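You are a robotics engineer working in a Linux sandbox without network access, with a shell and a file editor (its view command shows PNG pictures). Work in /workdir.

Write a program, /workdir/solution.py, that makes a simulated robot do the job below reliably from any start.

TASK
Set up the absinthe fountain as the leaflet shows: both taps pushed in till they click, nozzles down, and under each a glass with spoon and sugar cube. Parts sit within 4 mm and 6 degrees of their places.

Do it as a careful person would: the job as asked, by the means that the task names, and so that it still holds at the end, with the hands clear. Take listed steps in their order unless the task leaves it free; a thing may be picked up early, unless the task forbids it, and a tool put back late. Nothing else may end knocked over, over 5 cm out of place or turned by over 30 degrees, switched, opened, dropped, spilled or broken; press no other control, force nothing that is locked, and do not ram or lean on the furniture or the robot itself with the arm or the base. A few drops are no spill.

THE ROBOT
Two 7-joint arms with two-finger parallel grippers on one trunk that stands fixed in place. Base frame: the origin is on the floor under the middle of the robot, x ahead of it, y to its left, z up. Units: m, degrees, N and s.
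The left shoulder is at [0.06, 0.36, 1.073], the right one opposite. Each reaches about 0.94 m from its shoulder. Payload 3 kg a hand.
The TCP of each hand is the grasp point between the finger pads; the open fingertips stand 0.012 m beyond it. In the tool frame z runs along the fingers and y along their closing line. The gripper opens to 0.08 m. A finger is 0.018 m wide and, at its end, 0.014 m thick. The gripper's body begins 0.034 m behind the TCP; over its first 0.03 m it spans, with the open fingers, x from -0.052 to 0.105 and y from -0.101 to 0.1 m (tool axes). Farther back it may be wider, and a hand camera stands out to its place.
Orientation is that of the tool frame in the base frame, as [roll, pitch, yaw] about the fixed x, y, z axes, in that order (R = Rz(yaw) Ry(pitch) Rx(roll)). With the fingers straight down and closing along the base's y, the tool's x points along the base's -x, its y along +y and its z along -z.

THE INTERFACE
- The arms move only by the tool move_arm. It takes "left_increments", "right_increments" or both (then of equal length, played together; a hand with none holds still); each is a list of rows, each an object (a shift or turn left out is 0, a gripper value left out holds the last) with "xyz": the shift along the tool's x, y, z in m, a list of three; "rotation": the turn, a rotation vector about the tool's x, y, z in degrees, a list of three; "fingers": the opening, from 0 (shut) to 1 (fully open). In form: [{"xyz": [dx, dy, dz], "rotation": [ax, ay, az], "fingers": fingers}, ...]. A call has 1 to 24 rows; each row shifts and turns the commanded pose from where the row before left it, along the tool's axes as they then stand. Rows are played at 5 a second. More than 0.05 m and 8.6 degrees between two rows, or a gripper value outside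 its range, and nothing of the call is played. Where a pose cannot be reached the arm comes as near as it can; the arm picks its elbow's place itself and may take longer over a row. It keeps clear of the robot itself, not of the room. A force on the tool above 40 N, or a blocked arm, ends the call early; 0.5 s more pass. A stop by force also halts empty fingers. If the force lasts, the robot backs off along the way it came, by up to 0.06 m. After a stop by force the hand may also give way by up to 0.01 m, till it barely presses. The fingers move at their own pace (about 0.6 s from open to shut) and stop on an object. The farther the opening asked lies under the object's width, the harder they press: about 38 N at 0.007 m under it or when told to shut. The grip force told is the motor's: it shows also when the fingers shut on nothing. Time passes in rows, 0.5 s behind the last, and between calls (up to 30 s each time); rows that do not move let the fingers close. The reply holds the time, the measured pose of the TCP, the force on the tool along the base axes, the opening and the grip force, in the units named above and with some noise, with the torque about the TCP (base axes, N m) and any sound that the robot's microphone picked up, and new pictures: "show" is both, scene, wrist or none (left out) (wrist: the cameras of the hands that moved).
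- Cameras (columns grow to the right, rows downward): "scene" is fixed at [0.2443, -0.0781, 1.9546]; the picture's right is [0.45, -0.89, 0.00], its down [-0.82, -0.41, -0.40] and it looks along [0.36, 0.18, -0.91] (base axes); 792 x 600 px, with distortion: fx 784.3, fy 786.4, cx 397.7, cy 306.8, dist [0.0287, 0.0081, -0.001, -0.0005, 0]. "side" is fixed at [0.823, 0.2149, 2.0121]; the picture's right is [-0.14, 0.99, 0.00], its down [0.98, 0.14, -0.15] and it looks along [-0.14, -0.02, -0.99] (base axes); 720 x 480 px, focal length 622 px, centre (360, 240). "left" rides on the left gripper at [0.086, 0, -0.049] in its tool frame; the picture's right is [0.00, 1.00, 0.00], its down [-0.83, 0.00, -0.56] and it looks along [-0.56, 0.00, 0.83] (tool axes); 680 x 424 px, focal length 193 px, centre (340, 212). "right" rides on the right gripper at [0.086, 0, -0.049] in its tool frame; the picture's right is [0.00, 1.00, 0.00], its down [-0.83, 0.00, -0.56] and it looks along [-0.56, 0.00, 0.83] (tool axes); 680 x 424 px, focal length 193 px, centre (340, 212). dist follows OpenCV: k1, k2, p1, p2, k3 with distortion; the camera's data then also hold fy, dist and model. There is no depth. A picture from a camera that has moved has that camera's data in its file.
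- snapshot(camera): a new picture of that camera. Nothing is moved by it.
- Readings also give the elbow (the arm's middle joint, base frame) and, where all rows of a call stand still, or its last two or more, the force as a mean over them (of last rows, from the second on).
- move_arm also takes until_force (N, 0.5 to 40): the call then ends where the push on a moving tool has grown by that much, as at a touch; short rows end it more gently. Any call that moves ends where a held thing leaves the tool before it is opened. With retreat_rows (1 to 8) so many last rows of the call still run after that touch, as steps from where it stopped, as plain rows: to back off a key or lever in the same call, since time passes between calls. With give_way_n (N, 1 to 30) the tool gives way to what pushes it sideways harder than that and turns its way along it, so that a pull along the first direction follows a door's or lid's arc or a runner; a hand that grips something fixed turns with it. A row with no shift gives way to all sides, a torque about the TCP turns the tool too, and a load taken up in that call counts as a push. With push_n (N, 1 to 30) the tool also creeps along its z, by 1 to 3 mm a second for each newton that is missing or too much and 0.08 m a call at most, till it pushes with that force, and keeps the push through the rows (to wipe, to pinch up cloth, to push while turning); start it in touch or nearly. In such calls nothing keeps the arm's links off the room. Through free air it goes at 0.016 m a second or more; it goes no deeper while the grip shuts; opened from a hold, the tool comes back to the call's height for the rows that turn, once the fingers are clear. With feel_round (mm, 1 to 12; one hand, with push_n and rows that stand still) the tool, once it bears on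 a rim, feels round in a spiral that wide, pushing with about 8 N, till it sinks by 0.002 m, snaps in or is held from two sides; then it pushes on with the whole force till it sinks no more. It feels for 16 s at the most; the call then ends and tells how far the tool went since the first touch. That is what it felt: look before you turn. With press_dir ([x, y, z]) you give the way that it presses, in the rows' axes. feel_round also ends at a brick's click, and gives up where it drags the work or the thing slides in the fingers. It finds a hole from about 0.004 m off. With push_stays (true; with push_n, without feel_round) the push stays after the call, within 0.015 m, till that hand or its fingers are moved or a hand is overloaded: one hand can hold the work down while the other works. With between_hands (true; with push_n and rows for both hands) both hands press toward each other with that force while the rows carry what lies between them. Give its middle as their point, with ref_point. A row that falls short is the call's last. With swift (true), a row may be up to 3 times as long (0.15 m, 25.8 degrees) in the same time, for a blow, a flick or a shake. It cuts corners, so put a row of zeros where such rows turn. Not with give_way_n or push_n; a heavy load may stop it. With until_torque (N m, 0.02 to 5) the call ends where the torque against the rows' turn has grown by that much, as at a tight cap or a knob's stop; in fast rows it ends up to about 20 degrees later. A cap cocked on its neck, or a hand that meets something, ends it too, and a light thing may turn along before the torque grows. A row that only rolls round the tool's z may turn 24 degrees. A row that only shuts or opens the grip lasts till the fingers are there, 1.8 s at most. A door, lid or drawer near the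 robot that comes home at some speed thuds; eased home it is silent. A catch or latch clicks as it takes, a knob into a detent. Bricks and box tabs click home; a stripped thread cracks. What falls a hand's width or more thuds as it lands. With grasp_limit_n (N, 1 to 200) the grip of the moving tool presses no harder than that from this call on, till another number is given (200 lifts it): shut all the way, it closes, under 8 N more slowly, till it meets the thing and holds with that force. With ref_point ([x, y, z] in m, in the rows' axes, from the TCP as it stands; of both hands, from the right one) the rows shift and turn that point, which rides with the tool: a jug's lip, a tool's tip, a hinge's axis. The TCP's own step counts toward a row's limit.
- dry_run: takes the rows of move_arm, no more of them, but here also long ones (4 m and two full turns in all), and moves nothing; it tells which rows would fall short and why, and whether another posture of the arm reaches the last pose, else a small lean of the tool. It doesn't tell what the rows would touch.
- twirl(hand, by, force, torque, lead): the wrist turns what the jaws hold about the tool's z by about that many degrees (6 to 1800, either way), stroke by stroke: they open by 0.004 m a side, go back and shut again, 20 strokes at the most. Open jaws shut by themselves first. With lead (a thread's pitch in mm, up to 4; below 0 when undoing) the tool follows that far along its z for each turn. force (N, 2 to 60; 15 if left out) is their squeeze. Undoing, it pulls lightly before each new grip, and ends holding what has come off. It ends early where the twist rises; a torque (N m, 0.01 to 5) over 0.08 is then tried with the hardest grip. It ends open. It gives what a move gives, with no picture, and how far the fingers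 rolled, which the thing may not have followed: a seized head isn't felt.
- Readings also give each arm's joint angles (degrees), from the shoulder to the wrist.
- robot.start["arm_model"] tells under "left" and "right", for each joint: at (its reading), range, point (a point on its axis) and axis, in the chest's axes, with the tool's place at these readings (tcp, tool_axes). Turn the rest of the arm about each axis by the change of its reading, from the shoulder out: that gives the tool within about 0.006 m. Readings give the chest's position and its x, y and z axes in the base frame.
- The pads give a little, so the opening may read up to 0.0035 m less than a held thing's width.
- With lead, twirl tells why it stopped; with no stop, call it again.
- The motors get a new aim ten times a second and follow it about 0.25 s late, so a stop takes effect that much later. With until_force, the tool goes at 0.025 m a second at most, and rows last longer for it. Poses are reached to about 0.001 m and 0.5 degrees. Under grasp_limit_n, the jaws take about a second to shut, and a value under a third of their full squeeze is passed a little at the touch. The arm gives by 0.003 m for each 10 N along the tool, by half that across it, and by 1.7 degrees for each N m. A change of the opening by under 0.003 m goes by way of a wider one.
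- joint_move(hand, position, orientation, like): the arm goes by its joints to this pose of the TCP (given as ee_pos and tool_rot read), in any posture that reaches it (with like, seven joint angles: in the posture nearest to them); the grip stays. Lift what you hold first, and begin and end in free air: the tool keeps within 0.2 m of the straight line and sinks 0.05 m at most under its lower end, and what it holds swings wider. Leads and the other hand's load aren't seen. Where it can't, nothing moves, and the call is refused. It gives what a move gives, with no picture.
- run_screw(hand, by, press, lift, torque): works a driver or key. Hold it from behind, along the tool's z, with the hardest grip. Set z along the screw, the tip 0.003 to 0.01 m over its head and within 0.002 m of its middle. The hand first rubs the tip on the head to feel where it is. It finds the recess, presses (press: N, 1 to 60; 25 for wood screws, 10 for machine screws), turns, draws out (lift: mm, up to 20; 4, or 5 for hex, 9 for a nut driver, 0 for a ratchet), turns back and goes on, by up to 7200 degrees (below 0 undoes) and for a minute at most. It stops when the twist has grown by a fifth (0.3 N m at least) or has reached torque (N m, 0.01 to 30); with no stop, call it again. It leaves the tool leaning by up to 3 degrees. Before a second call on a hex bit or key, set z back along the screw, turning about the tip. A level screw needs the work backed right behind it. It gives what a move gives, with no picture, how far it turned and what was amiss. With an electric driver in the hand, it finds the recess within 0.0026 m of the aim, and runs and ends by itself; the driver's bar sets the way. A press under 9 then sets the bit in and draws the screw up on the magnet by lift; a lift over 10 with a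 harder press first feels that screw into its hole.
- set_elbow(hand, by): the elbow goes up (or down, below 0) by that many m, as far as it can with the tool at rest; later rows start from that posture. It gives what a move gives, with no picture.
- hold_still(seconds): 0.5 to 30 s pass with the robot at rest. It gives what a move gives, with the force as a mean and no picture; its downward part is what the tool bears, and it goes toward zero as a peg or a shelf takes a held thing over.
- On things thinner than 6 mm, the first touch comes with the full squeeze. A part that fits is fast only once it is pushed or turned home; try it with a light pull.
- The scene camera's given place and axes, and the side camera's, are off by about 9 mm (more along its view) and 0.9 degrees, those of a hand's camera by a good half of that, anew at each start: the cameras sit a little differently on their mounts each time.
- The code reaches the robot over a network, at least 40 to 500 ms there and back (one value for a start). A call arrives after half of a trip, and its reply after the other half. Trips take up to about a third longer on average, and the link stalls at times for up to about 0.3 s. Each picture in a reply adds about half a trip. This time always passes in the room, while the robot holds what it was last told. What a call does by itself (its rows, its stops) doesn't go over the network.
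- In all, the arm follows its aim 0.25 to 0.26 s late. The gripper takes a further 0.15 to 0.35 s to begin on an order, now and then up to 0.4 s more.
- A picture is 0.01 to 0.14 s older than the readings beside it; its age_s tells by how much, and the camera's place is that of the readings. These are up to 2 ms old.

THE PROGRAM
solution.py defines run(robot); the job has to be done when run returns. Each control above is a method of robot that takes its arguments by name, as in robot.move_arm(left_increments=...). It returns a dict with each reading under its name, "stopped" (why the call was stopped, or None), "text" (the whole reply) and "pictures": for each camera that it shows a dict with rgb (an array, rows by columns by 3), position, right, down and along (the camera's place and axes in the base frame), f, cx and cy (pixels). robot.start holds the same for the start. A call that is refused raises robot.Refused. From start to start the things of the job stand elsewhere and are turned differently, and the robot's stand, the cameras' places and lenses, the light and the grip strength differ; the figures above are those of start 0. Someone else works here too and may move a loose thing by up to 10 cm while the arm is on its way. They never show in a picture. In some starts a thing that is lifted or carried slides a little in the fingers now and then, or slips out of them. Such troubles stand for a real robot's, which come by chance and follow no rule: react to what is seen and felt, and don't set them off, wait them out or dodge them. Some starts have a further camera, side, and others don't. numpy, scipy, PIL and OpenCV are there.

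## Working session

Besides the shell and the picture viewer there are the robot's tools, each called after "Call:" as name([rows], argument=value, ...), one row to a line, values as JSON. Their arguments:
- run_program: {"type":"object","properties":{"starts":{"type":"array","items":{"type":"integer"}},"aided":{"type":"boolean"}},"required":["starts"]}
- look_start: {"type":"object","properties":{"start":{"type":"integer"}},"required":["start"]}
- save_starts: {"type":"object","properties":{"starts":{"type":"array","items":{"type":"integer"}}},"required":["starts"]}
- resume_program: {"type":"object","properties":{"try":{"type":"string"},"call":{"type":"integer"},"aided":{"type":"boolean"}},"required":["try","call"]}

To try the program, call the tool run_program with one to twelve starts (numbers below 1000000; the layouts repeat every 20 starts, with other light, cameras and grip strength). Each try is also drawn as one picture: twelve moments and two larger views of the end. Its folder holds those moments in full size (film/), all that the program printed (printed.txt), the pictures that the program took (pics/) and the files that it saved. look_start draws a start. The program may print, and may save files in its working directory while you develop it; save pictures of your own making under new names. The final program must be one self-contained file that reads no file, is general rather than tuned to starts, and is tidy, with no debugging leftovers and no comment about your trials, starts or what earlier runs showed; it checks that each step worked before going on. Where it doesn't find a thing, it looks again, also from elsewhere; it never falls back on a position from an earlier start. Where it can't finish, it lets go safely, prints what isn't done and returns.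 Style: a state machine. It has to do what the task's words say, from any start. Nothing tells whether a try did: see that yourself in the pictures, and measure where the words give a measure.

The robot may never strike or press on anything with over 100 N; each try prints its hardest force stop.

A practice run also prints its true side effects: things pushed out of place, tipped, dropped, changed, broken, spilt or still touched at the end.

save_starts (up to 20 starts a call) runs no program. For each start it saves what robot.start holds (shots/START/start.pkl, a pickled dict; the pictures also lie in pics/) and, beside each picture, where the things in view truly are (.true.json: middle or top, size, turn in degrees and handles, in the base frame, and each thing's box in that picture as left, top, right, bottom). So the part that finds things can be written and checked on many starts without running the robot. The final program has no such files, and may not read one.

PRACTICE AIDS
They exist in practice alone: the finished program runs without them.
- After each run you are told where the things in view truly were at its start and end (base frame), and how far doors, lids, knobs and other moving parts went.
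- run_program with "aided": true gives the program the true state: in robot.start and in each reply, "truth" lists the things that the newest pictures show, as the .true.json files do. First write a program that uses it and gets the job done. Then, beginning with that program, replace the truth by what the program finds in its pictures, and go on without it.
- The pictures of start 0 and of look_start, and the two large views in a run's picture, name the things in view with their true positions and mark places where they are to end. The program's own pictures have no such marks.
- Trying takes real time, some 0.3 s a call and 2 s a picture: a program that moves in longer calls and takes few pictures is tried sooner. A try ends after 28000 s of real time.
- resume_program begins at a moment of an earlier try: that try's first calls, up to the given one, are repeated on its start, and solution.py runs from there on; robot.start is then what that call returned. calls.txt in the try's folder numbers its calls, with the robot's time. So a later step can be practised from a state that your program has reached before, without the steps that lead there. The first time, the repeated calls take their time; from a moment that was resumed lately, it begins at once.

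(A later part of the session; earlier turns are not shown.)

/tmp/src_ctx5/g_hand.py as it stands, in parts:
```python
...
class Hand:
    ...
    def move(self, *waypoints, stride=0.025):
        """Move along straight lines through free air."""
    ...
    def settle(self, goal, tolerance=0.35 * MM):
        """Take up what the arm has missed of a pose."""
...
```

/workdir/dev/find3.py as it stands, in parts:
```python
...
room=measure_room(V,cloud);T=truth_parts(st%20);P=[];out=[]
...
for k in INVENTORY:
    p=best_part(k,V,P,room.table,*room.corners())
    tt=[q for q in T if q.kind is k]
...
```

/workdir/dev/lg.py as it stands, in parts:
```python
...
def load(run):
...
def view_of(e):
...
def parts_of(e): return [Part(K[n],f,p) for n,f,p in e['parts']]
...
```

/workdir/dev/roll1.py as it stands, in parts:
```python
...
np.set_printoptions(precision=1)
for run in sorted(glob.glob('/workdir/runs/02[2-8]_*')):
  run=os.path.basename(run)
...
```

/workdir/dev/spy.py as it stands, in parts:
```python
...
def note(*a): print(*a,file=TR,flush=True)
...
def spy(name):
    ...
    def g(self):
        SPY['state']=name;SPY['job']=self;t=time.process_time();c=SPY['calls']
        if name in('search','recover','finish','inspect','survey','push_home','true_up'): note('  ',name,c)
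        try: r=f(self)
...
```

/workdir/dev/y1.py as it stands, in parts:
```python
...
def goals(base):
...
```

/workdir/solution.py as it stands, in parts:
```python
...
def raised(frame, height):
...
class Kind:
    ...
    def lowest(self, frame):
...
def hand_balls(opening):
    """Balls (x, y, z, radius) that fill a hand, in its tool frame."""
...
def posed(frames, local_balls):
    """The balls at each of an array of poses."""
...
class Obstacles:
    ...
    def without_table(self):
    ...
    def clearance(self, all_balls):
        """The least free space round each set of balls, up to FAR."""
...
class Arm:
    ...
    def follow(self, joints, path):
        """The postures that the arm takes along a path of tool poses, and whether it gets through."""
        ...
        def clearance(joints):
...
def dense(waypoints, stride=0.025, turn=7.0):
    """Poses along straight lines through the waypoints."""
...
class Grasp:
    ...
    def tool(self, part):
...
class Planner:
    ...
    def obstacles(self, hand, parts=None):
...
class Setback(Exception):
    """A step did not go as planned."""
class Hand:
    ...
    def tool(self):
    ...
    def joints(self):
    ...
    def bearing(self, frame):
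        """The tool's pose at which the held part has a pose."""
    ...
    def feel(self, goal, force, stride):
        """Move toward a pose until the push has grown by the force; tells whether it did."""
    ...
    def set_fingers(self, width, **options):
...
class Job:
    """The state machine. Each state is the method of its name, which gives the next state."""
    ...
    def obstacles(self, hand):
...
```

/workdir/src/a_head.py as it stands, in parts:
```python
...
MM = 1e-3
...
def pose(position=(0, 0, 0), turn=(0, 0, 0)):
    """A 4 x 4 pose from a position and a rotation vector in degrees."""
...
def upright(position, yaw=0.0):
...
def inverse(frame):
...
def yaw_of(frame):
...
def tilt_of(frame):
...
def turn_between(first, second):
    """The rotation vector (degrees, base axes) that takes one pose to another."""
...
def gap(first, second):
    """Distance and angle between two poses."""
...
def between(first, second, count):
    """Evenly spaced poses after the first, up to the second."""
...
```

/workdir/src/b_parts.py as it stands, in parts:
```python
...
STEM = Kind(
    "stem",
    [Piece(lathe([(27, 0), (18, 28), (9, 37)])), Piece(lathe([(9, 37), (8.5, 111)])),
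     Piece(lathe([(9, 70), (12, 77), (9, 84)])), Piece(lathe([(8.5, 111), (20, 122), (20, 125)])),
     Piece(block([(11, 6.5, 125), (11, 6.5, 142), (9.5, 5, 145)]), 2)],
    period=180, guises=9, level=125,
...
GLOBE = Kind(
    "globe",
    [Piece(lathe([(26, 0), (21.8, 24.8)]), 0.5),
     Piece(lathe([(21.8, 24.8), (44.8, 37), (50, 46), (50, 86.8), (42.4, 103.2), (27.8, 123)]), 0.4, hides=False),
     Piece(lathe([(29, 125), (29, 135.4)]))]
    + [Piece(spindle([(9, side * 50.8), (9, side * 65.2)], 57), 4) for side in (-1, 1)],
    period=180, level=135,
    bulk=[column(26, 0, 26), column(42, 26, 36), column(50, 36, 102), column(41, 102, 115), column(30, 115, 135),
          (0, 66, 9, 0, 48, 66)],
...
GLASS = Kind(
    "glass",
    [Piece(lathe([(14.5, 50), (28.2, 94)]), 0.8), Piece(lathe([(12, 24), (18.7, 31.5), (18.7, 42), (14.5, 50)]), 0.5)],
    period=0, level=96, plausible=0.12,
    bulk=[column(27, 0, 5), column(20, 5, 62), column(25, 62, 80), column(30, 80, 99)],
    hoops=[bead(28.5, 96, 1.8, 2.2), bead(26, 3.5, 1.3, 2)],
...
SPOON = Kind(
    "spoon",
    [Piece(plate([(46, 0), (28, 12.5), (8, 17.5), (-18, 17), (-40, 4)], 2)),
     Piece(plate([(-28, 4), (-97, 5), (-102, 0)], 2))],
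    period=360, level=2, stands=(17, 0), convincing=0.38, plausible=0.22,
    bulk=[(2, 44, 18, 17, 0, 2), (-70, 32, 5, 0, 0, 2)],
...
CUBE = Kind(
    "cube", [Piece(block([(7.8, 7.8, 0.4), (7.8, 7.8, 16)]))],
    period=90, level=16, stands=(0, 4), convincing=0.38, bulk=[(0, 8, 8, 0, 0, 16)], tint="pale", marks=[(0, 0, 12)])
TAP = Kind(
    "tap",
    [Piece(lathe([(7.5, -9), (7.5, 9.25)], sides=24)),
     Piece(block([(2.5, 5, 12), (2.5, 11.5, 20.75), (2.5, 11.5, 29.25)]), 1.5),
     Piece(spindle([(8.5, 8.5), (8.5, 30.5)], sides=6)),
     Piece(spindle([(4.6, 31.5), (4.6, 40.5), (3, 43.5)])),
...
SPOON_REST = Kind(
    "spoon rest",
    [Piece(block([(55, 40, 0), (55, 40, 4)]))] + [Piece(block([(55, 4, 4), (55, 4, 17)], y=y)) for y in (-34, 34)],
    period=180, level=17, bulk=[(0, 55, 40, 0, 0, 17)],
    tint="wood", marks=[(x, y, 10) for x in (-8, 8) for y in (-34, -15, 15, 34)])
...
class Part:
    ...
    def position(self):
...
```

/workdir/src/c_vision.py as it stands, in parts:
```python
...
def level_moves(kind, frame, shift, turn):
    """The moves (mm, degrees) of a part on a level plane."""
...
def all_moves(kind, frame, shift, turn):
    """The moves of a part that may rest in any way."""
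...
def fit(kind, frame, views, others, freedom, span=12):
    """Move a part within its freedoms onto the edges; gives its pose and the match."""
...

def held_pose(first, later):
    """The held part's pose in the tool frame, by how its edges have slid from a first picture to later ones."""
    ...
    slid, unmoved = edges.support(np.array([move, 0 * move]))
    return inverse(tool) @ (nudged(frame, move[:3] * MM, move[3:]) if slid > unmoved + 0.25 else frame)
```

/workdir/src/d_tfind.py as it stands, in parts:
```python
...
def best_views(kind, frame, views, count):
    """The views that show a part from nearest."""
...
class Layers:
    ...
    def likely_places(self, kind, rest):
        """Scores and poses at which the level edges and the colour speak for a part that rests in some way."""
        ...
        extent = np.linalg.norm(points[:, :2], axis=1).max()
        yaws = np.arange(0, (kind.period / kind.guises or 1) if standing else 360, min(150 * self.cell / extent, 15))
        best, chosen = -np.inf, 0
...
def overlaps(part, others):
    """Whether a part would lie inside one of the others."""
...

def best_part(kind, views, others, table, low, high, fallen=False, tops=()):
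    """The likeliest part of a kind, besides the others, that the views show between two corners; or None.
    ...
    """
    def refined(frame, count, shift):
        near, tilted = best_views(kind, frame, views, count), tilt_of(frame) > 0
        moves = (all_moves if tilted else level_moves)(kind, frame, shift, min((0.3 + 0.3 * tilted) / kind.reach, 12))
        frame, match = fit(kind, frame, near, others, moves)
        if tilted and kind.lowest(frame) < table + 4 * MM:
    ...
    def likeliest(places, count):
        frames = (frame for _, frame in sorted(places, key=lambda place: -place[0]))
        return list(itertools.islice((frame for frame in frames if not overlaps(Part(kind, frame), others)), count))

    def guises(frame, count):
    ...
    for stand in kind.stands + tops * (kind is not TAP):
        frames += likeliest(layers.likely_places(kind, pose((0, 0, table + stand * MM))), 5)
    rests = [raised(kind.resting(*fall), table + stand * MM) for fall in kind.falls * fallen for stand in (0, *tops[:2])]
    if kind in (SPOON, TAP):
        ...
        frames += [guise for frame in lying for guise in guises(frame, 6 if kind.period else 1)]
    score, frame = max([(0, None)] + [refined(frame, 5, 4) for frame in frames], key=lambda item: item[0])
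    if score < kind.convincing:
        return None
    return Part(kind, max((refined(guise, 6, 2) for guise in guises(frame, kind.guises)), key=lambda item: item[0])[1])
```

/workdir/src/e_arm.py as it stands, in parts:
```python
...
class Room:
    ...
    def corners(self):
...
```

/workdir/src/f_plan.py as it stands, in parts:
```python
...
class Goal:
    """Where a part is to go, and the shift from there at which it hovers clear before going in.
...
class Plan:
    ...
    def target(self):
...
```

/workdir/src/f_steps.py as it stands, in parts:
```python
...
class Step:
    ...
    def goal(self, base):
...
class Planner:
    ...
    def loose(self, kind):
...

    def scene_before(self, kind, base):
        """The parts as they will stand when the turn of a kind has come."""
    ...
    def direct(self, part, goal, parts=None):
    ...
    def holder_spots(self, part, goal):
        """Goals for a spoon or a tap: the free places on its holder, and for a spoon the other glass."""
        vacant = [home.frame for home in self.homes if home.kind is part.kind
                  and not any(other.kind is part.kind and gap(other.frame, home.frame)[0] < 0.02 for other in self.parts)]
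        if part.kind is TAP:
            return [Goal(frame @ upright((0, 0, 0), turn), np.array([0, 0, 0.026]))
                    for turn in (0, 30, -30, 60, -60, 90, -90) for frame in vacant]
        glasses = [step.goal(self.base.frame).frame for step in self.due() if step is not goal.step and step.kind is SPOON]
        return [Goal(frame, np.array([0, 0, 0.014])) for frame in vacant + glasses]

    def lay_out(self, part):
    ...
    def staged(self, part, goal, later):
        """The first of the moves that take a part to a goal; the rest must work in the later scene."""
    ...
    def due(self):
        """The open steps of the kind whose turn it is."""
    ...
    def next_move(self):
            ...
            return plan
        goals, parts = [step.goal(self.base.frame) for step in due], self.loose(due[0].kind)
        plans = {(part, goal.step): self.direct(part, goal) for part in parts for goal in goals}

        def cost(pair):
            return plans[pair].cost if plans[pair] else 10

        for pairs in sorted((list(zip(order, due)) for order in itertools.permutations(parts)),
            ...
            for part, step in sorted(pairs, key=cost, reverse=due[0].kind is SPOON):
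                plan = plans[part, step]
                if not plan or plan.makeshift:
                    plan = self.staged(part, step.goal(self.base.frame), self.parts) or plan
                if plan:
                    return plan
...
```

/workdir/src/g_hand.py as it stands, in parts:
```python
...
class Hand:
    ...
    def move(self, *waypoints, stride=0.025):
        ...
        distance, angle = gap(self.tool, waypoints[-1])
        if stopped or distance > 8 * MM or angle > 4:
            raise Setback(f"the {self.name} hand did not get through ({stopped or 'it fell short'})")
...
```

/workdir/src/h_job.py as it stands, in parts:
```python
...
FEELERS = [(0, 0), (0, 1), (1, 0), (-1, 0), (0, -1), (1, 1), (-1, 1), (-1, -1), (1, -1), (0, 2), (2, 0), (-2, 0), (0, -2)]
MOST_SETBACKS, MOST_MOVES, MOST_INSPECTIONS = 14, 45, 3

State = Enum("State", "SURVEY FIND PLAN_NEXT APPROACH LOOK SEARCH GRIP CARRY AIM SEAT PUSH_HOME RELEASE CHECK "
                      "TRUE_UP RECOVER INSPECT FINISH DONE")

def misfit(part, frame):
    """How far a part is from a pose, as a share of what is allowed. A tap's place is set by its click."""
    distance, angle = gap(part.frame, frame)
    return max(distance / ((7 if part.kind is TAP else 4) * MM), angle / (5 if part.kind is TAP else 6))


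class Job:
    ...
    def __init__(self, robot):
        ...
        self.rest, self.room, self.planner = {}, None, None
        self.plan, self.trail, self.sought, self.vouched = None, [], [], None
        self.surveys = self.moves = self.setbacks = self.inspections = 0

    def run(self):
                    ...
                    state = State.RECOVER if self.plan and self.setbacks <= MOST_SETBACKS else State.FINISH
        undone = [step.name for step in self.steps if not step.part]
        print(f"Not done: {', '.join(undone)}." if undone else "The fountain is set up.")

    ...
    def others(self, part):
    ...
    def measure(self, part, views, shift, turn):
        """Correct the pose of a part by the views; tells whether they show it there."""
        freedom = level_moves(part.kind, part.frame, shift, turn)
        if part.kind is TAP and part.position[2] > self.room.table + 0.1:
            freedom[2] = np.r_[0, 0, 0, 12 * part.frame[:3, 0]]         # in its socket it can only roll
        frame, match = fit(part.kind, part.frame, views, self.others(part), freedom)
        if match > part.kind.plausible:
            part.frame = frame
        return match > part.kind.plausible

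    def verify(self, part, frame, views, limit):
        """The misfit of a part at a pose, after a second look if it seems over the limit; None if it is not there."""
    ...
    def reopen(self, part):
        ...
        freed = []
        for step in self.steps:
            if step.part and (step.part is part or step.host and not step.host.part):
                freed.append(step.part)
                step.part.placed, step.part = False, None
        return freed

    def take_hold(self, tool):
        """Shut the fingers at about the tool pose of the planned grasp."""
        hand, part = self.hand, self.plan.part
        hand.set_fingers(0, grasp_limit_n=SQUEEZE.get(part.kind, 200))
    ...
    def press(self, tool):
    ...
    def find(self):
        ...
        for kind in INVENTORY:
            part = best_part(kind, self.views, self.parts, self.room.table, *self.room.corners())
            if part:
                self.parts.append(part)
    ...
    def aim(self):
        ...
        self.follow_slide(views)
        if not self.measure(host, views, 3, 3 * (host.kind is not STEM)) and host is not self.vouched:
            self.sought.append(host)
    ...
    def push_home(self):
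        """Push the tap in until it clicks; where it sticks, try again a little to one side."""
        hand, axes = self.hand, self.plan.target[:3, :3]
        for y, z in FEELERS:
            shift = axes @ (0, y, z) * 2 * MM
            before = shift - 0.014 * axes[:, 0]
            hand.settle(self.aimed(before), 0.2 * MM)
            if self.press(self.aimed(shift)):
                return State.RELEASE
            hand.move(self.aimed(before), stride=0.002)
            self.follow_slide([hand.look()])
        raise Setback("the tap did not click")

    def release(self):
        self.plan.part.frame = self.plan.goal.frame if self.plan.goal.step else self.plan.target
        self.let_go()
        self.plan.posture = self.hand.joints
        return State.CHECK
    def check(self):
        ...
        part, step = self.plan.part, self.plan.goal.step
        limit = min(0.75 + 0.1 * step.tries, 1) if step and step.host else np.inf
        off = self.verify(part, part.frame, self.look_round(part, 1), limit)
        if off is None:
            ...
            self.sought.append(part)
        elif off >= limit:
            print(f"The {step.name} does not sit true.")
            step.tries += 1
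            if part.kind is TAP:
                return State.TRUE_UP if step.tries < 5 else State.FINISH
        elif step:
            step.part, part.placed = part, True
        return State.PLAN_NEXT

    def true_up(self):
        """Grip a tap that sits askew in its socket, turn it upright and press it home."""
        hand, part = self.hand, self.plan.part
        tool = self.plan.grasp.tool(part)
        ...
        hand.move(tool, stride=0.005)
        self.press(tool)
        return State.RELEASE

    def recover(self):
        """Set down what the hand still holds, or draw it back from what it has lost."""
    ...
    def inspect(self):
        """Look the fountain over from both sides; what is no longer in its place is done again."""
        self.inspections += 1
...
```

View /tmp/a.png

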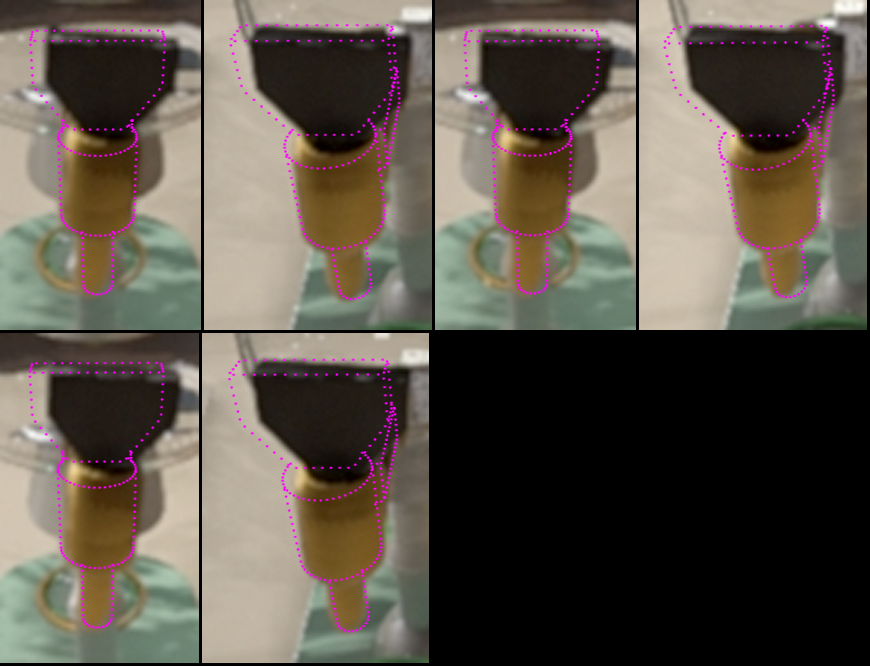

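```bash
cd /workdir; grep -l true_up runs/*/trace.txt; for r in $(grep -l true_up runs/*/trace.txt | grep -v 028_); do echo $r; grep -B8 -A8 true_up $r | cut -c1-130 | head -60; done; grep -il "roll" runs/*/printed.txt | head
```

```text
runs/028_start71/trace.txt
```

```bash
cd /workdir; export OMP_NUM_THREADS=1 OPENBLAS_NUM_THREADS=1; cat > dev/roll3.py <<'E'
exec(open('/workdir/dev/lg.py').read())
np.set_printoptions(precision=1)
for run in ['022_start7','024_start50','028_start71','028_start75','022_start3','024_start48','028_start77']:
  L=load(run)
  for mv,g in itertools.groupby(L,key=lambda e:e['move']):
    g=list(g)
    if not g[-1]['part'] or g[-1]['part'][0]!='tap': continue
    out=[]
    for e in g:
        if e['state'] not in('look','grip','aim','push_home','check'): continue
        v=view_of(e);P=parts_of(e)
        fr=e['load'][1] if e['load'] else e['part'][1]
        if not e['load']:
            fr=upright(fr[:3,3],yaw_of(fr));P.remove(min([p for p in P if p.kind is TAP],key=lambda p:gap(p.frame,fr)[0]))
        fd=np.array([np.r_[2*fr[:3,0],0,0,0],np.r_[2*fr[:3,1],0,0,0],np.r_[0,0,0,10*fr[:3,0]]])
        f,m=fit(TAP,fr,[v],P,fd)
        out.append('%s%.1f(%.0f)'%(e['state'][0],turn_between(upright(fr[:3,3],yaw_of(fr)),f)@fr[:3,0],m*100))
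    print(run[-2:],mv,*out[:11])
E
python dev/roll3.py
```

```text
t7 16 l-0.3(43) l-0.3(44) g0.1(50) a6.5(29) a7.2(32) a6.0(23) c5.9(44) c6.4(45)
t7 17 l5.7(46) l5.8(43) g8.6(48) a10.7(28) a10.1(34) a10.2(31)
t7 18 l-2.7(10) l-1.4(10)
50 14 l0.2(45) l0.3(44) g-0.4(41) a-0.6(37) a-0.1(32) a-0.4(36) c-0.6(42) c-0.4(45)
50 15 l0.3(48) l-0.3(41) g0.7(49) a-0.1(42) a3.9(30) c3.5(51) c3.5(41)
71 17 l0.1(39) l-0.5(34) g-0.5(45) a1.0(42) a1.2(47) a4.5(28) c4.3(38) c4.6(43) c6.2(34) c10.4(34) c4.6(34)
71 18 l-0.3(52) l1.0(37) g0.0(57) a0.4(49) a0.6(47) a0.0(51) p0.1(50) c0.3(49) c0.4(43)
75 14 l-0.7(50) l0.1(43) g1.2(32) a-0.4(36) a0.6(33) a0.7(32) c-0.1(47) c-0.3(46)
75 15 l-0.2(45) l-0.4(45) g-0.5(36) a0.7(30) a0.4(31) a-0.0(34) c-1.1(42) c-1.6(45)
t3 14 l0.2(51) l-0.1(50) g0.1(50) a0.3(54) a0.2(53) a-0.0(54) c-0.6(43) c-0.3(46)
t3 15 l-0.7(44) l-1.1(47) g0.6(55) a0.1(47) a-0.6(45) a-0.2(45) c5.9(8) c6.5(7)
t3 16 l-2.7(28) l-6.6(17) g-2.3(21) a-3.6(14) a-4.0(15) a-2.6(20)
t3 17 l9.8(12) l0.1(6)
48 14 l-0.2(42) l0.2(39) g1.9(43) a1.2(36) a1.3(41) a1.2(39) c1.5(37) c2.0(36)
48 15 l-0.1(45) l-0.0(42) g-0.2(42) a-0.4(31) a-1.0(34) a-0.2(33) c-0.7(45) c-0.5(44)
77 13 l-0.3(53) l-0.0(39) g0.2(53) a0.2(46) a0.1(47) a0.1(47) c0.2(44) c0.5(47)
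77 14 l-0.2(41) l-0.4(43) g-0.2(47) a-0.2(36) a-0.4(38) a-0.2(36) c-0.6(43) c-0.6(40)
```

```bash
cd /workdir; export OMP_NUM_THREADS=1 OPENBLAS_NUM_THREADS=1; cat > dev/roll4.py <<'E'
exec(open('/workdir/dev/lg.py').read().replace("    return inverse(tool) @ (nud","XX"))
np.set_printoptions(precision=1)
import inspect
src=open('/workdir/src/c_vision.py').read();src=src[src.index('def held_pose'):]
exec(src.replace("    return inverse(tool) @","    return move,slid-unmoved\n    return inverse(tool) @"))
for run in sorted(glob.glob('/workdir/runs/02[2-8]_*')):
  run=os.path.basename(run)
  try: L=load(run)
  except Exception: continue
  for mv,g in itertools.groupby(L,key=lambda e:e['move']):
    g=[e for e in g if e['load'] and e['load'][0]=='tap']
    if len(g)<2 or g[0]['state']!='grip' or not g[0]['step']: continue
    first=view_of(g[0]);out=[]
    for e in g[1:5]:
        m,gain=held_pose(first,[view_of(e)])
        out.append('%.1f,%.1f/%.1f(%.2f)'%(np.linalg.norm(m[:3]),m[3:]@first.load.frame[:3,1],m[3:]@first.load.frame[:3,0],gain))
    print(run[2]+run[-2:],mv,*out)
E
python dev/roll4.py
```

```text
2t3 14 0.3,-1.7/0.4(0.06) 0.4,0.0/0.4(0.02) 0.3,0.0/0.0(0.03)
2t3 15 1.6,-1.3/-0.4(0.10) 1.0,1.3/-0.4(0.13) 0.7,3.0/-0.4(0.14)
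2t3 16 1.6,0.5/0.4(0.08) 1.6,0.5/-0.0(0.07) 1.9,0.5/-0.0(0.08)
2t4 14 0.1,-0.3/0.0(0.01) 0.3,-0.7/0.0(0.01) 0.2,-0.0/0.4(0.01)
2t4 15 0.7,0.3/-0.4(0.02) 0.1,1.8/-0.4(0.04) 0.0,1.5/-0.0(0.02)
2t6 15 0.6,-1.3/-0.0(0.08) 0.5,-0.5/-0.0(0.07) 0.6,-1.3/-0.0(0.10)
2t6 16 0.2,0.2/-0.4(0.04) 0.6,-1.3/-1.2(0.14) 0.9,-1.0/-0.8(0.09)
2t7 16 1.6,0.8/6.8(0.51) 1.6,0.8/6.8(0.57) 1.6,0.8/6.8(0.49)
2t7 17 1.7,-1.3/1.2(0.41) 1.2,-1.7/3.2(0.39) 1.2,-1.7/2.4(0.34)
2t9 13 1.1,-1.2/-0.0(0.18) 0.8,1.8/0.0(0.22) 1.2,1.7/0.0(0.22)
3t0 3 1.3,-3.0/0.0(0.06) 1.3,-4.3/0.0(0.07) 1.6,-4.0/-0.0(0.08) 0.9,-3.0/-0.8(0.12)
3t3 3 1.2,-0.3/-0.0(0.06) 1.3,-0.5/-0.0(0.05) 1.3,-0.5/-0.0(0.05)
3t3 4 0.1,-0.3/-0.0(0.01) 0.5,-1.5/-0.0(0.04) 0.0,-0.8/-0.0(0.01) 1.0,-2.0/-0.4(0.38)
441 14 1.0,-0.8/0.0(0.02) 1.2,-0.2/-0.4(0.04) 1.0,-0.8/-0.4(0.05)
441 15 0.2,0.3/0.4(0.01) 0.1,-0.5/0.4(0.02) 0.2,0.3/0.4(0.03)
445 15 1.0,2.3/-4.4(0.52) 0.8,2.8/-4.4(0.54) 0.7,1.8/-4.4(0.51)
445 16 0.1,-0.5/0.4(0.02) 0.2,-0.8/0.4(0.02) 0.1,-0.5/0.4(0.02)
448 14 0.7,-1.0/0.4(0.05) 0.2,-0.5/0.8(0.04) 0.6,1.3/0.8(0.05)
448 15 1.9,-1.5/-0.4(0.09) 1.0,0.2/-0.4(0.07) 1.4,-0.7/-0.0(0.06)
450 14 0.2,0.0/0.0(0.01) 0.2,-0.5/0.0(0.01) 0.8,1.0/-0.0(0.01)
450 15 0.0,1.3/-0.8(0.05) 1.4,3.0/3.2(0.41)
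452 15 0.7,-0.7/4.8(0.37) 0.9,-1.7/4.8(0.38) 0.6,-2.2/4.8(0.38) 0.8,-1.3/4.8(0.31)
452 16 0.9,-1.5/0.0(0.03) 0.2,0.0/0.0(0.00) 0.4,-0.3/-0.0(0.00)
455 14 0.9,0.7/-0.4(0.03) 1.5,1.0/-0.4(0.06) 0.5,0.7/-0.0(0.03)
455 15 0.2,0.7/0.4(0.05) 0.2,0.7/0.4(0.05) 0.5,-1.0/0.4(0.08)
612 15 0.3,1.3/-0.4(0.06) 1.3,-0.0/-0.4(0.04) 0.6,-0.0/-0.8(0.03)
612 16 0.6,0.3/0.4(0.10) 0.8,0.3/-0.0(0.07) 0.4,0.3/0.4(0.07)
613 16 1.9,-2.0/-0.4(0.04) 1.1,1.2/-0.4(0.03) 1.3,-0.3/-0.4(0.03)
613 17 0.2,-0.2/-0.0(0.00) 0.0,0.0/0.0(0.00) 0.2,-0.2/-0.0(0.00)
616 17 1.3,0.0/-0.8(0.05) 0.7,3.7/-0.8(0.11) 0.3,1.7/-0.8(0.11)
616 18 1.5,1.2/-0.0(0.04) 1.1,0.8/0.4(0.05) 1.5,1.2/-0.0(0.05)
6t5 16 0.6,3.0/-0.4(0.09) 1.3,3.7/-0.4(0.12) 2.2,1.3/-0.4(0.21)
6t8 15 0.2,0.0/0.0(0.00) 0.2,0.3/0.0(0.00) 0.2,0.3/0.0(0.00)
6t8 16 0.3,0.7/-0.0(0.03) 0.4,0.8/0.4(0.07) 0.2,1.2/-0.0(0.03)
871 17 1.2,-1.8/0.0(0.03) 0.6,-0.5/0.0(0.01) 0.7,-1.7/3.6(0.49)
871 18 0.2,1.3/-0.4(0.08) 0.5,3.0/-0.4(0.10) 0.1,1.8/-0.4(0.05) 0.5,-0.7/-0.4(0.07)
872 13 1.6,0.7/-0.8(0.09) 0.6,0.8/-0.4(0.04) 0.4,1.0/-0.8(0.04)
872 14 0.6,2.0/-0.0(0.04) 0.2,-1.2/-0.4(0.01) 0.7,-1.5/0.4(0.04)
873 12 0.0,1.3/-0.4(0.03) 0.4,1.0/-0.4(0.04) 0.3,0.8/-0.4(0.03)
873 13 0.2,-0.2/0.4(0.00) 0.2,-0.2/0.0(0.00) 0.4,0.0/0.0(0.00)
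875 14 0.3,2.7/-0.8(0.10) 1.3,2.0/-0.8(0.14) 0.3,1.7/-0.8(0.12)
875 15 0.8,1.2/0.0(0.04) 0.8,1.2/0.0(0.05) 1.2,1.0/0.0(0.07)
877 13 0.2,-0.5/-0.0(0.00) 0.4,-0.3/-0.0(0.00) 0.4,-0.3/-0.0(0.00)
877 14 0.7,0.5/-0.0(0.02) 1.3,0.0/-0.4(0.03) 0.6,0.0/0.0(0.02)
878 13 0.2,0.5/-0.4(0.01) 0.4,0.2/-0.4(0.02) 0.2,-0.0/0.0(0.00)
878 14 0.6,-0.2/-0.4(0.02) 1.2,-0.7/-0.4(0.02) 1.2,-0.5/-0.4(0.04)
879 13 0.4,1.5/-0.4(0.05) 0.4,0.8/-0.8(0.11) 0.4,1.5/-0.8(0.10)
879 14 0.6,0.5/-0.0(0.02) 0.6,0.5/-0.0(0.02) 0.6,-0.0/0.0(0.03)
```

```bash
cd /workdir; python - <<'E'
def sub(p,a,b):
    s=open(p).read();assert s.count(a)==1,(p,a,s.count(a));open(p,'w').write(s.replace(a,b))
J='src/h_job.py'
sub(J,'''"TRUE_UP RECOVER INSPECT FINISH DONE")''','''"PUSH_AGAIN RECOVER INSPECT FINISH DONE")''')
sub(J,'''MOST_SETBACKS,''','''GOOD_FIT = {GLOBE: (2.3, 1.4), CUBE: (2.3, 5), TAP: (6, 3.6)}      # mm and degrees; (2.3, 3.6) for the others
WORST_FIT = 1.65                                           # times that is the limit of the task
MOST_SETBACKS,''')
sub(J,'''    """How far a part is from a pose, as a share of what is allowed. A tap's place is set by its click."""
    distance, angle = gap(part.frame, frame)
    return max(distance / ((7 if part.kind is TAP else 4) * MM), angle / (5 if part.kind is TAP else 6))
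''','''    """How far a part is from a pose, in multiples of a good fit."""
    return max(np.divide(gap(part.frame, frame), GOOD_FIT.get(part.kind, (2.3, 3.6))) / (MM, 1))
''')
sub(J,'''        self.plan, self.trail, self.sought, self.vouched = None, [], [], None
''','''        self.plan, self.trail, self.sought, self.vouched = None, [], [], None
        self.pushed_home, self.askew = [], []
''')
sub(J,'''        undone = [step.name for step in self.steps if not step.part]
''','''        undone = [step.name for step in self.steps if not step.part or step in self.askew]
''')
sub(J,'''        freedom = level_moves(part.kind, part.frame, shift, turn)
        if part.kind is TAP and part.position[2] > self.room.table + 0.1:
            freedom[2] = np.r_[0, 0, 0, 12 * part.frame[:3, 0]]         # in its socket it can only roll
        frame, match = fit(part.kind, part.frame, views, self.others(part), freedom)
        if match > part.kind.plausible:
            part.frame = frame
        return match > part.kind.plausible
''','''        kind, others = part.kind, self.others(part)
        mounted = not part.toppled and part.position[2] > self.room.table + (0.1 if kind is TAP else 0.01)
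        freedom = level_moves(kind, part.frame, shift, turn)
        if mounted and kind is STEM:                        # its key sets its turn
            freedom = freedom[:2]
        if mounted and kind is TAP:                         # it can only roll in its socket
            freedom[2] = np.r_[0, 0, 0, 12 * part.frame[:3, 0]]
        frame, match = fit(kind, part.frame, views, others, freedom)
        if mounted and kind is GLASS and not part.placed:   # its foot may have caught on the ring
            tilted, tilted_match = fit(kind, part.frame, views, others, all_moves(kind, part.frame, shift, 5))
            if tilted_match > match + 0.05:
                frame, match = tilted, tilted_match
        if match > kind.plausible:
            part.frame = frame
        return match > kind.plausible
''')
sub(J,'''        if not self.measure(host, views, 3, 3 * (host.kind is not STEM)) and host is not self.vouched:''','''        if not self.measure(host, views, 3, 3) and host is not self.vouched:''')
sub(J,'''        """Push the tap in until it clicks; where it sticks, try again a little to one side."""
        hand, axes = self.hand, self.plan.target[:3, :3]
        for y, z in FEELERS:
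            shift = axes @ (0, y, z) * 2 * MM
            before = shift - 0.014 * axes[:, 0]
            hand.settle(self.aimed(before), 0.2 * MM)
            if self.press(self.aimed(shift)):
                return State.RELEASE
            hand.move(self.aimed(before), stride=0.002)
            self.follow_slide([hand.look()])
''','''        """Push the tap in until it clicks; where it sticks, try again a little to one side.

        The click locks its roll, so a last look at the socket's mouth makes sure that the nozzle points down.
        """
        hand, axes = self.hand, self.plan.target[:3, :3]
        for y, z in FEELERS:
            shift = axes @ (0, y, z) * 2 * MM
            before = shift - 0.014 * axes[:, 0]
            hand.settle(self.aimed(before), 0.2 * MM)
            self.follow_slide([hand.look()])
            hand.settle(self.aimed(before))
            if self.press(self.aimed(shift)):
                self.pushed_home.append(self.plan.part)
                return State.RELEASE
            hand.move(self.aimed(before), stride=0.002)
''')
sub(J,'''        limit = min(0.75 + 0.1 * step.tries, 1) if step and step.host else np.inf
''','''        limit = min(1 + 0.2 * step.tries, WORST_FIT) if step and step.host else np.inf
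''')
sub(J,'''        elif off >= limit:
            print(f"The {step.name} does not sit true.")
            step.tries += 1
            if part.kind is TAP:
                return State.TRUE_UP if step.tries < 5 else State.FINISH
        elif step:
            step.part, part.placed = part, True
        return State.PLAN_NEXT

    def true_up(self):
        """Grip a tap that sits askew in its socket, turn it upright and press it home."""
''','''        elif step and part.kind is TAP and part not in self.pushed_home:
            return State.PUSH_AGAIN
        elif off >= limit and part.kind is not TAP:
            print(f"The {step.name} does not sit true.")
            step.tries += 1
        elif step:
            step.part, part.placed = part, True
            self.askew += [step] if step.host and off >= WORST_FIT else []
        return State.PLAN_NEXT

    def push_again(self):
        """Grip a tap that was lost in its socket before it clicked, turn it upright and press it home."""
''')
sub(J,'''        self.press(tool)
        return State.RELEASE
''','''        self.press(tool)
        self.pushed_home.append(part)
        return State.RELEASE
''')
sub(J,'''        """Look the fountain over from both sides; what is no longer in its place is done again."""''','''        """Look over what only lies loose, from both sides; what is no longer in its place is done again."""''')
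sub(J,'''        for step in self.steps:
            part = step.part
            if step.kind not in (GLASS, SPOON, CUBE, TAP):
                continue
            off = self.verify(part, step.goal(self.planner.base.frame).frame if step.loose else part.frame, views, 1)
            if off is None or off >= 1:
                print(f"The {step.name} is no longer in its place.")
                freed = self.reopen(part)
''','''        for step in [step for step in self.steps if step.loose]:
            off = self.verify(step.part, step.goal(self.planner.base.frame).frame, views, WORST_FIT)
            if off is None or off >= WORST_FIT:
                print(f"The {step.name} is no longer in its place.")
                freed = self.reopen(step.part)
''')
sub(J,'''            part = best_part(kind, self.views, self.parts, self.room.table, *self.room.corners())
''','''            part = (kind is SPOON_REST and rest_under_spoons(self.views, self.parts, self.room.table)
                    or best_part(kind, self.views, self.parts, self.room.table, *self.room.corners()))
''')
F='src/d_tfind.py'
sub(F,'''def best_part(''','''def hangs_or_sinks(part, others, table):
    """Whether a cube would be over the table with nothing under it, or at the table's level where something is."""
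    borne = any(other.distance(part.position[None])[0] < 3 * MM for other in others)
    return part.kind is CUBE and borne == (part.position[2] < table + MM)


def best_part(''')
sub(F,'''        frames = (frame for _, frame in sorted(places, key=lambda place: -place[0]))
        return list(itertools.islice((frame for frame in frames if not overlaps(Part(kind, frame), others)), count))
''','''        parts = (Part(kind, frame) for _, frame in sorted(places, key=lambda place: -place[0]))
        possible = (part.frame for part in parts if not overlaps(part, others) and not hangs_or_sinks(part, others, table))
        return list(itertools.islice(possible, count))
''')
sub(F,'''    score, frame = max([(0, None)] + [refined(frame, 5, 4) for frame in frames], key=lambda item: item[0])
    if score < kind.convincing:
        return None
    return Part(kind, max((refined(guise, 6, 2) for guise in guises(frame, kind.guises)), key=lambda item: item[0])[1])
''','''    if not frames:
        return None
    _, frame = max((refined(frame, 5, 4) for frame in frames), key=lambda item: item[0])
    score, frame = max((refined(guise, 5, 2) for guise in guises(frame, kind.guises)), key=lambda item: item[0])
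    return Part(kind, frame) if score >= kind.convincing else None


def rest_under_spoons(views, others, table):
    """The spoon rest, which is mostly hidden, by the two spoons that lie on it; or None."""
    spoons = [part.frame for part in others if part.kind is SPOON and part.position[2] > table + 0.01]
    if len(spoons) < 2:
        return None
    frame = between(*spoons, 2)[0] @ upright(np.array([-17.5, 0, -SPOON_REST.level]) * MM, 90)
    frame, match = fit(SPOON_REST, frame, best_views(SPOON_REST, frame, views, 5), others, level_moves(SPOON_REST, frame, 4, 2))
    return Part(SPOON_REST, frame) if match > SPOON_REST.plausible else None
''')
sub('src/b_parts.py','''    period=180, level=135,
''','''    period=180, guises=9, level=135,
''')
sub('src/g_hand.py','distance > 8 * MM or angle > 4','distance > 10 * MM or angle > 4')
S='src/f_steps.py'
sub(S,'''        vacant = [home.frame for home in self.homes if home.kind is part.kind
                  and not any(other.kind is part.kind and gap(other.frame, home.frame)[0] < 0.02 for other in self.parts)]
        if part.kind is TAP:
            return [Goal(frame @ upright((0, 0, 0), turn), np.array([0, 0, 0.026]))
                    for turn in (0, 30, -30, 60, -60, 90, -90) for frame in vacant]
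        glasses = [step.goal(self.base.frame).frame for step in self.due() if step is not goal.step and step.kind is SPOON]
        return [Goal(frame, np.array([0, 0, 0.014])) for frame in vacant + glasses]
''','''        homes = [home.frame for home in self.homes if home.kind is part.kind]
        glasses = [step.goal(self.base.frame).frame for step in self.due()
                   if step is not goal.step and step.kind is part.kind is SPOON]
        vacant = [frame for frame in homes + glasses if not self.occupant(part.kind, frame)]
        if part.kind is TAP:
            return [Goal(frame @ upright((0, 0, 0), turn), np.array([0, 0, 0.026]))
                    for turn in (0, 30, -30, 60, -60, 90, -90) for frame in vacant]
        return [Goal(frame, np.array([0, 0, 0.014])) for frame in vacant]
''')
sub(S,'''    def scene_before(''','''    def occupant(self, kind, frame):
        """The part of a kind that is at about a pose, if any."""
        return next((part for part in self.parts if part.kind is kind and gap(part.frame, frame)[0] < 0.03), None)

    def scene_before(''')
sub(S,'''        goals, parts = [step.goal(self.base.frame) for step in due], self.loose(due[0].kind)
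        plans = {(part, goal.step): self.direct(part, goal) for part in parts for goal in goals}

        def cost(pair):
            return plans[pair].cost if plans[pair] else 10
''','''        goals, parts = {step: step.goal(self.base.frame) for step in due}, self.loose(due[0].kind)
        occupants = {step: self.occupant(step.kind, goals[step].frame) for step in due}
        plans = {(part, step): self.direct(part, goals[step], [other for other in self.parts if other is not occupants[step]])
                 for part in parts for step in due}

        def cost(pair):
            return plans[pair].cost + 3 * plans[pair].makeshift if plans[pair] else 12
''')
sub(S,'''                plan = plans[part, step]
                if not plan or plan.makeshift:
                    plan = self.staged(part, step.goal(self.base.frame), self.parts) or plan
''','''                if occupants[step] not in (None, part):
                    continue
                plan = plans[part, step]
                if not plan or plan.makeshift:
                    plan = self.staged(part, goals[step], self.parts) or plan
''')
sub('dev/spy.py',"'true_up'","'push_again'")
sub('dev/findtest2.py',"p=best_part(k,V,P,room.table,*room.corners())","p=k is SPOON_REST and rest_under_spoons(V,P,room.table) or best_part(k,V,P,room.table,*room.corners())")
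sub('dev/find3.py',"p=best_part(k,V,P,room.table,*room.corners())","p=k is SPOON_REST and rest_under_spoons(V,P,room.table) or best_part(k,V,P,room.table,*room.corners())")
E
export OMP_NUM_THREADS=1 OPENBLAS_NUM_THREADS=1
(python dev/find3.py 028_start70 2 > /tmp/f1.txt; python dev/findtest2.py 028_start70 028_start71 028_start72 028_start73 028_start75 028_start77 028_start78 028_start79 >> /tmp/f1.txt) 2>&1 & python dev/findtest2.py 027_start{11,15,17,18,19,20} 026_start{1,5,8,10}; wait; cat /tmp/f1.txt
```

```text
11 t31 back0.94 base49 lock52 dish39 lobe41 stem51 sket39 lass39 lass37 tap46 tap41 poon62 poon57 rest41 lid58 cube54 cube50
15 t34 back0.94 base52 lock52 dish38 lobe34(-0.2,-0.7,-0.5;6)!!! stem52 sket43 lass45 lass44 tap45 tap41 poon65 poon64 rest43 lid35 cube58 cube54
17 t34 back0.94 base51 lock54 dish42(?) lobe36(0.1,0.4,-0.0;7)!!! stem54 sket48 lass47 lass47 tap45 tap43 poon68 poon63 rest43 lid56 cube62 cube59
18 t31 back0.88 base47 lock51 dish44 lobe45 stem58 sket43 lass44 lass43 tap43 tap42 poon62 poon62 rest37 lid51 cube51 cube49
19 t31 back0.91 base49 lock51(?) dish43 globe NONE!!! stem53 sket39 lass47 lass44 tap42 tap42 poon72 poon68 rest41 lid58 cube62 cube56
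20 t31 back0.91 base53 lock54 dish38(?) lobe27(0.5,0.9,-0.8;6)!!! stem42 sket47 lass44 lass43 tap46 tap47 poon66 poon64 rest40(?) lid48 cube61 cube53
1 t32 back0.92 base49 lock47(?) dish42 lobe32(0.3,-0.4,0.8;-7)!!! stem52 sket41 lass43 lass43 tap47 tap40 poon68 poon64 rest41 lid56 cube61 cube56
5 t31 back0.90 base44 lock52 dish43 lobe39 stem50 sket36 lass46 lass46 tap44 tap40 poon73 poon71 rest42 lid48 cube60 cube59
8 t31 back0.92 base47 lock47 dish39 globe NONE!!! stem50 sket35 lass42 lass41 tap43 tap42 poon66 poon61 rest40 lid52 cube54 cube54
10 t30 back0.92 base45 lock51 dish42 lobe39 stem43 sket41 lass46 lass42 tap42 tap41 poon65 poon62 rest41 lid54 cube54 cube53
{'table': np.float64(0.741), 'front': np.float64(0.511), 'back': np.float64(0.918), 'right': np.float64(-0.279), 'wall': np.float64(0.729)}
70 2 base46 lock49 dish30 lobe38 stem33(-0.6,-1.7,0.5;8)!!! sket39 lass36 lass35 tap41 tap37 poon65 poon64 rest29 lid49 cube54 cube50
70 t31 back0.92 base46 lock51 dish36 lobe40 stem37(0.3,-0.4,-0.8;7)!!! sket41 lass35 lass35 tap41 tap41 poon57 poon56 rest33 lid50(0.4,2.4,-0.8;0)!!! cube52 cube49
71 t33 back0.94 base44 lock49 dish41 lobe37 stem48 sket33 lass44 lass43 tap40 tap37 poon60 poon60 rest37 lid51 cube58 cube56
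72 t33 back0.93 base44 lock50 dish41 lobe43 stem46 sket36 lass47 lass42 tap38 tap38 poon65 poon63 rest40 lid52 cube56 cube53
73 t31 back0.93 base50 lock49 dish42 lobe42 stem48 sket44 lass44 lass44 tap43 tap43 poon65 poon62 rest41 lid48 cube57 cube55
75 t32 back0.94 base49 lock49 dish36 lobe33(-0.7,-0.2,-0.1;5)!!! stem52 sket41 lass40 lass39 tap43 tap40 poon59 poon58 rest38 lid35 cube51 cube45
77 t32 back0.94 base50 lock53 dish39(?) lobe35(0.1,0.2,0.1;7)!!! stem53(-0.1,-0.8,0.1;-6)!!! sket48 lass43 lass43 tap44 tap42 poon67 poon64 rest38 lid56 cube62 cube57
78 t31 back0.88 base48 lock55 dish43 lobe48 stem62 sket45 lass43 lass43 tap46 tap45 poon71 poon67 rest38 lid53 cube57 cube54
79 t32 back0.91 base50 lock50(?) dish43 lobe27(-0.3,0.1,-0.3;-11)!!! stem54 sket41 lass48 lass43 tap43 tap42 poon69 poon65 rest42 lid56 cube62 cube55
```

```bash
cd /workdir; python - <<'E'
def sub(p,a,b):
    s=open(p).read();assert s.count(a)==1,(p,a,s.count(a));open(p,'w').write(s.replace(a,b))
F='src/d_tfind.py'
sub(F,"np.arange(0, (kind.period / kind.guises or 1) if standing else 360,","np.arange(0, (kind.period or 1) if standing else 360,")
sub(F,'''    def refined(frame, count, shift):
        near, tilted = best_views(kind, frame, views, count), tilt_of(frame) > 0
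        moves = (all_moves if tilted else level_moves)(kind, frame, shift, min((0.3 + 0.3 * tilted) / kind.reach, 12))
''','''    def refined(frame, shift):
        near, tilted = best_views(kind, frame, views, 5), tilt_of(frame) > 0
        turn = min(max((0.3 + 0.3 * tilted) / kind.reach, kind.guises * (not tilted)), 12)
        moves = (all_moves if tilted else level_moves)(kind, frame, shift, turn)
''')
sub(F,'''        frames += likeliest(layers.likely_places(kind, pose((0, 0, table + stand * MM))), 5)
''','''        standing = likeliest(layers.likely_places(kind, pose((0, 0, table + stand * MM))), 5)
        frames += [guise for frame in standing for guise in guises(frame, kind.guises)]
''')
sub(F,'''    _, frame = max((refined(frame, 5, 4) for frame in frames), key=lambda item: item[0])
    score, frame = max((refined(guise, 5, 2) for guise in guises(frame, kind.guises)), key=lambda item: item[0])
''','''    _, frame = max((refined(frame, 4) for frame in frames), key=lambda item: item[0])
    score, frame = max((refined(guise, 2) for guise in guises(frame, kind.guises)), key=lambda item: item[0])
''')
E
export OMP_NUM_THREADS=1 OPENBLAS_NUM_THREADS=1
(python dev/find3.py 028_start70 2 > /tmp/f1.txt; python dev/findtest2.py 028_start70 028_start71 028_start72 028_start73 028_start75 028_start77 028_start78 028_start79 >> /tmp/f1.txt) 2>&1 & python dev/findtest2.py 027_start{11,15,17,18,19,20} 026_start{1,5,8}; wait; cat /tmp/f1.txt
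```

```text
11 t46 back0.94 base49 lock52 dish39 lobe41 stem51 sket39 lass39 lass37 tap46 tap41 poon62 poon57 rest41 lid58 cube54 cube50
15 t46 back0.94 base52 lock52 dish38 lobe46 stem52 sket43 lass45 lass44 tap45 tap41 poon65 poon64 rest43 lid35 cube58 cube54
17 t47 back0.94 base51 lock54 dish42(?) lobe50 stem54 sket48 lass47 lass47 tap45 tap43 poon68 poon63 rest43 lid56 cube62 cube59
18 t44 back0.88 base47 lock51 dish44 lobe45 stem58 sket43 lass44 lass43 tap43 tap42 poon62 poon62 rest37 lid51 cube51 cube49
19 t44 back0.91 base49 lock51(?) dish43 lobe40 stem53 sket39 lass47 lass44 tap42 tap42 poon72 poon68 rest41 lid58 cube62 cube56
20 t45 back0.91 base53 lock54 dish38(?) lobe44 stem42 sket47 lass44 lass43 tap46 tap47 poon66 poon64 rest40(?) lid48 cube61 cube53
1 t45 back0.92 base49 lock47(?) dish42 lobe43 stem52 sket41 lass43 lass43 tap47 tap40 poon68 poon64 rest41 lid56 cube61 cube56
5 t45 back0.90 base44 lock52 dish43 lobe39 stem50 sket36 lass46 lass46 tap44 tap40 poon73 poon71 rest42 lid48 cube60 cube59
8 t49 back0.92 base47 lock47 dish39 lobe40 stem50 sket35 lass42 lass41 tap43 tap42 poon66 poon61 rest40 lid52 cube54 cube54
{'table': np.float64(0.741), 'front': np.float64(0.511), 'back': np.float64(0.918), 'right': np.float64(-0.279), 'wall': np.float64(0.729)}
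70 2 base46 lock49 dish30 lobe38 stem33 sket39 lass36 lass35 tap41 tap37 poon65 poon64 rest29 lid49 cube54 cube50
70 t46 back0.92 base46 lock51 dish36 lobe40 stem37 sket41 lass35 lass35 tap41 tap41 poon57 poon56 rest33 lid50(0.4,2.4,-0.8;0)!!! cube52 cube49
71 t46 back0.94 base44 lock49 dish41 lobe37 stem48 sket33 lass44 lass43 tap40 tap37 poon60 poon60 rest37 lid51 cube58 cube56
72 t45 back0.93 base44 lock50 dish41 lobe43 stem46 sket36 lass47 lass42 tap38 tap38 poon65 poon63 rest40 lid52 cube56 cube53
73 t44 back0.93 base50 lock49 dish42 lobe42 stem48 sket44 lass44 lass44 tap43 tap43 poon65 poon62 rest41 lid48 cube57 cube55
75 t44 back0.94 base49 lock49 dish36 lobe46 stem52 sket41 lass40 lass39 tap43 tap40 poon59 poon58 rest38 lid35 cube51 cube45
77 t47 back0.94 base50 lock53 dish39(?) lobe49 stem53 sket48 lass43 lass43 tap44 tap42 poon67 poon64 rest38 lid56 cube62 cube57
78 t46 back0.88 base48 lock55 dish43 lobe48 stem62 sket45 lass43 lass43 tap46 tap45 poon71 poon67 rest38 lid53 cube57 cube54
79 t50 back0.91 base50 lock50(?) dish43 lobe41 stem54 sket41 lass48 lass43 tap43 tap42 poon69 poon65 rest42 lid56 cube62 cube55
```

```bash
cd /workdir; python - <<'E'
def sub(p,a,b):
    s=open(p).read();assert s.count(a)==1,(p,a,s.count(a));open(p,'w').write(s.replace(a,b))
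sub('src/d_tfind.py',"turn = min(max((0.3 + 0.3 * tilted) / kind.reach, kind.guises * (not tilted)), 12)","turn = 9 if kind.guises > 2 and not tilted else min((0.3 + 0.3 * tilted) / kind.reach, 12)")
E
cat > dev/faultsets.txt <<'E'
[('off glass','off globe','short tap'),('topple stem','off glass'),('topple globe','short tap'),('topple glass','off globe'),('topple stem','topple glass'),('topple globe','off glass','off globe'),('topple glass','topple basket'),('topple lid','short tap','off glass')]
E
cat > dev/faultbench.py <<'E'

# ---- fault bench
import os
SETS=eval(open('/workdir/dev/faultsets.txt').read())
for IDX in range(99):
    try: os.mkdir(f'/tmp/slipidx/{IDX}');break
    except FileExistsError: pass
FAULTS=list(SETS[IDX%len(SETS)]);RNG=np.random.default_rng(IDX+int(time.time()));print('bench',FAULTS)
def fault(self,what):
    name=what+' '+self.plan.part.kind.name
    if name in FAULTS and self.plan.goal.step: FAULTS.remove(name);note('   FAULT',name,'call',SPY['calls']);return True
_carry=Job.carry
def carry_(self):
    hand,plan=self.hand,self.plan
    if not fault(self,'topple'): return _carry(self)
    self.trail += [plan.lifted]
    hand.move(hand.bearing(self.trail[1]), stride=0.008)
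    ob=self.obstacles(hand);kind=plan.part.kind;best=None
    for a in RNG.permutation(24)*15:
        for dx in (0,-.04,-.08):
            fr=upright(plan.origin[:3,3]+(dx,0,0),a)@pose(turn=(0,38,0))@upright((0,0,0),yaw_of(plan.origin)-a)
            fr=raised(fr,self.room.table+.004-kind.lowest(fr));t=hand.bearing(fr)
            d=np.array([np.cos(np.radians(a)),np.sin(np.radians(a)),0])
            lane=np.array([[*(fr[:3,3]*(1,1,0)+d*s+(0,0,self.room.table+.03)),.03] for s in (.05,.1,.15)])
            c=min(ob.clearance(posed(t,hand_balls(.08))[None])[0],ob.without_table().clearance(lane[None])[0],lane[:,0].min()-self.room.front-.03,.03)
            if hand.arm.follow(hand.joints[None],dense([hand.tool,raised(t,.02),t]))[1][0] and (best is None or c>best[0]): best=(c,t,a)
    note('   topple',best[0],best[2])
    hand.move(raised(best[1],.025),best[1],stride=.012)
    hand.set_fingers(.08);hand.move(hand.tool@pose((0,0,-.05)),stride=.025);hand.set_fingers(0)
    raise Setback('bench drop')
Job.carry=carry_
_seat=Job.seat
def seat_(self):
    if fault(self,'off'):
        h=self.hand
        if self.plan.part.kind is GLOBE: h.held=h.held@upright((0,0,0),3*RNG.choice([-1,1]))
        else: h.held=pose(turn=(0,3.7*RNG.choice([-1,1]),0))@h.held
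    return _seat(self)
Job.seat=seat_
_push=Job.push_home
def push_(self):
    if not fault(self,'short'): return _push(self)
    ax=self.plan.target[:3,0]
    self.hand.settle(self.aimed(-.014*ax),.2*MM);self.hand.feel(self.aimed(-.004*ax),4,MM)
    return State.RELEASE
Job.push_home=push_
E
rm -rf /tmp/slipidx; mkdir /tmp/slipidx; cat src/*.py dev/spy.py dev/faultbench.py > solution.py; python -c "import ast;ast.parse(open('solution.py').read())"
```

```text
(no output)
```

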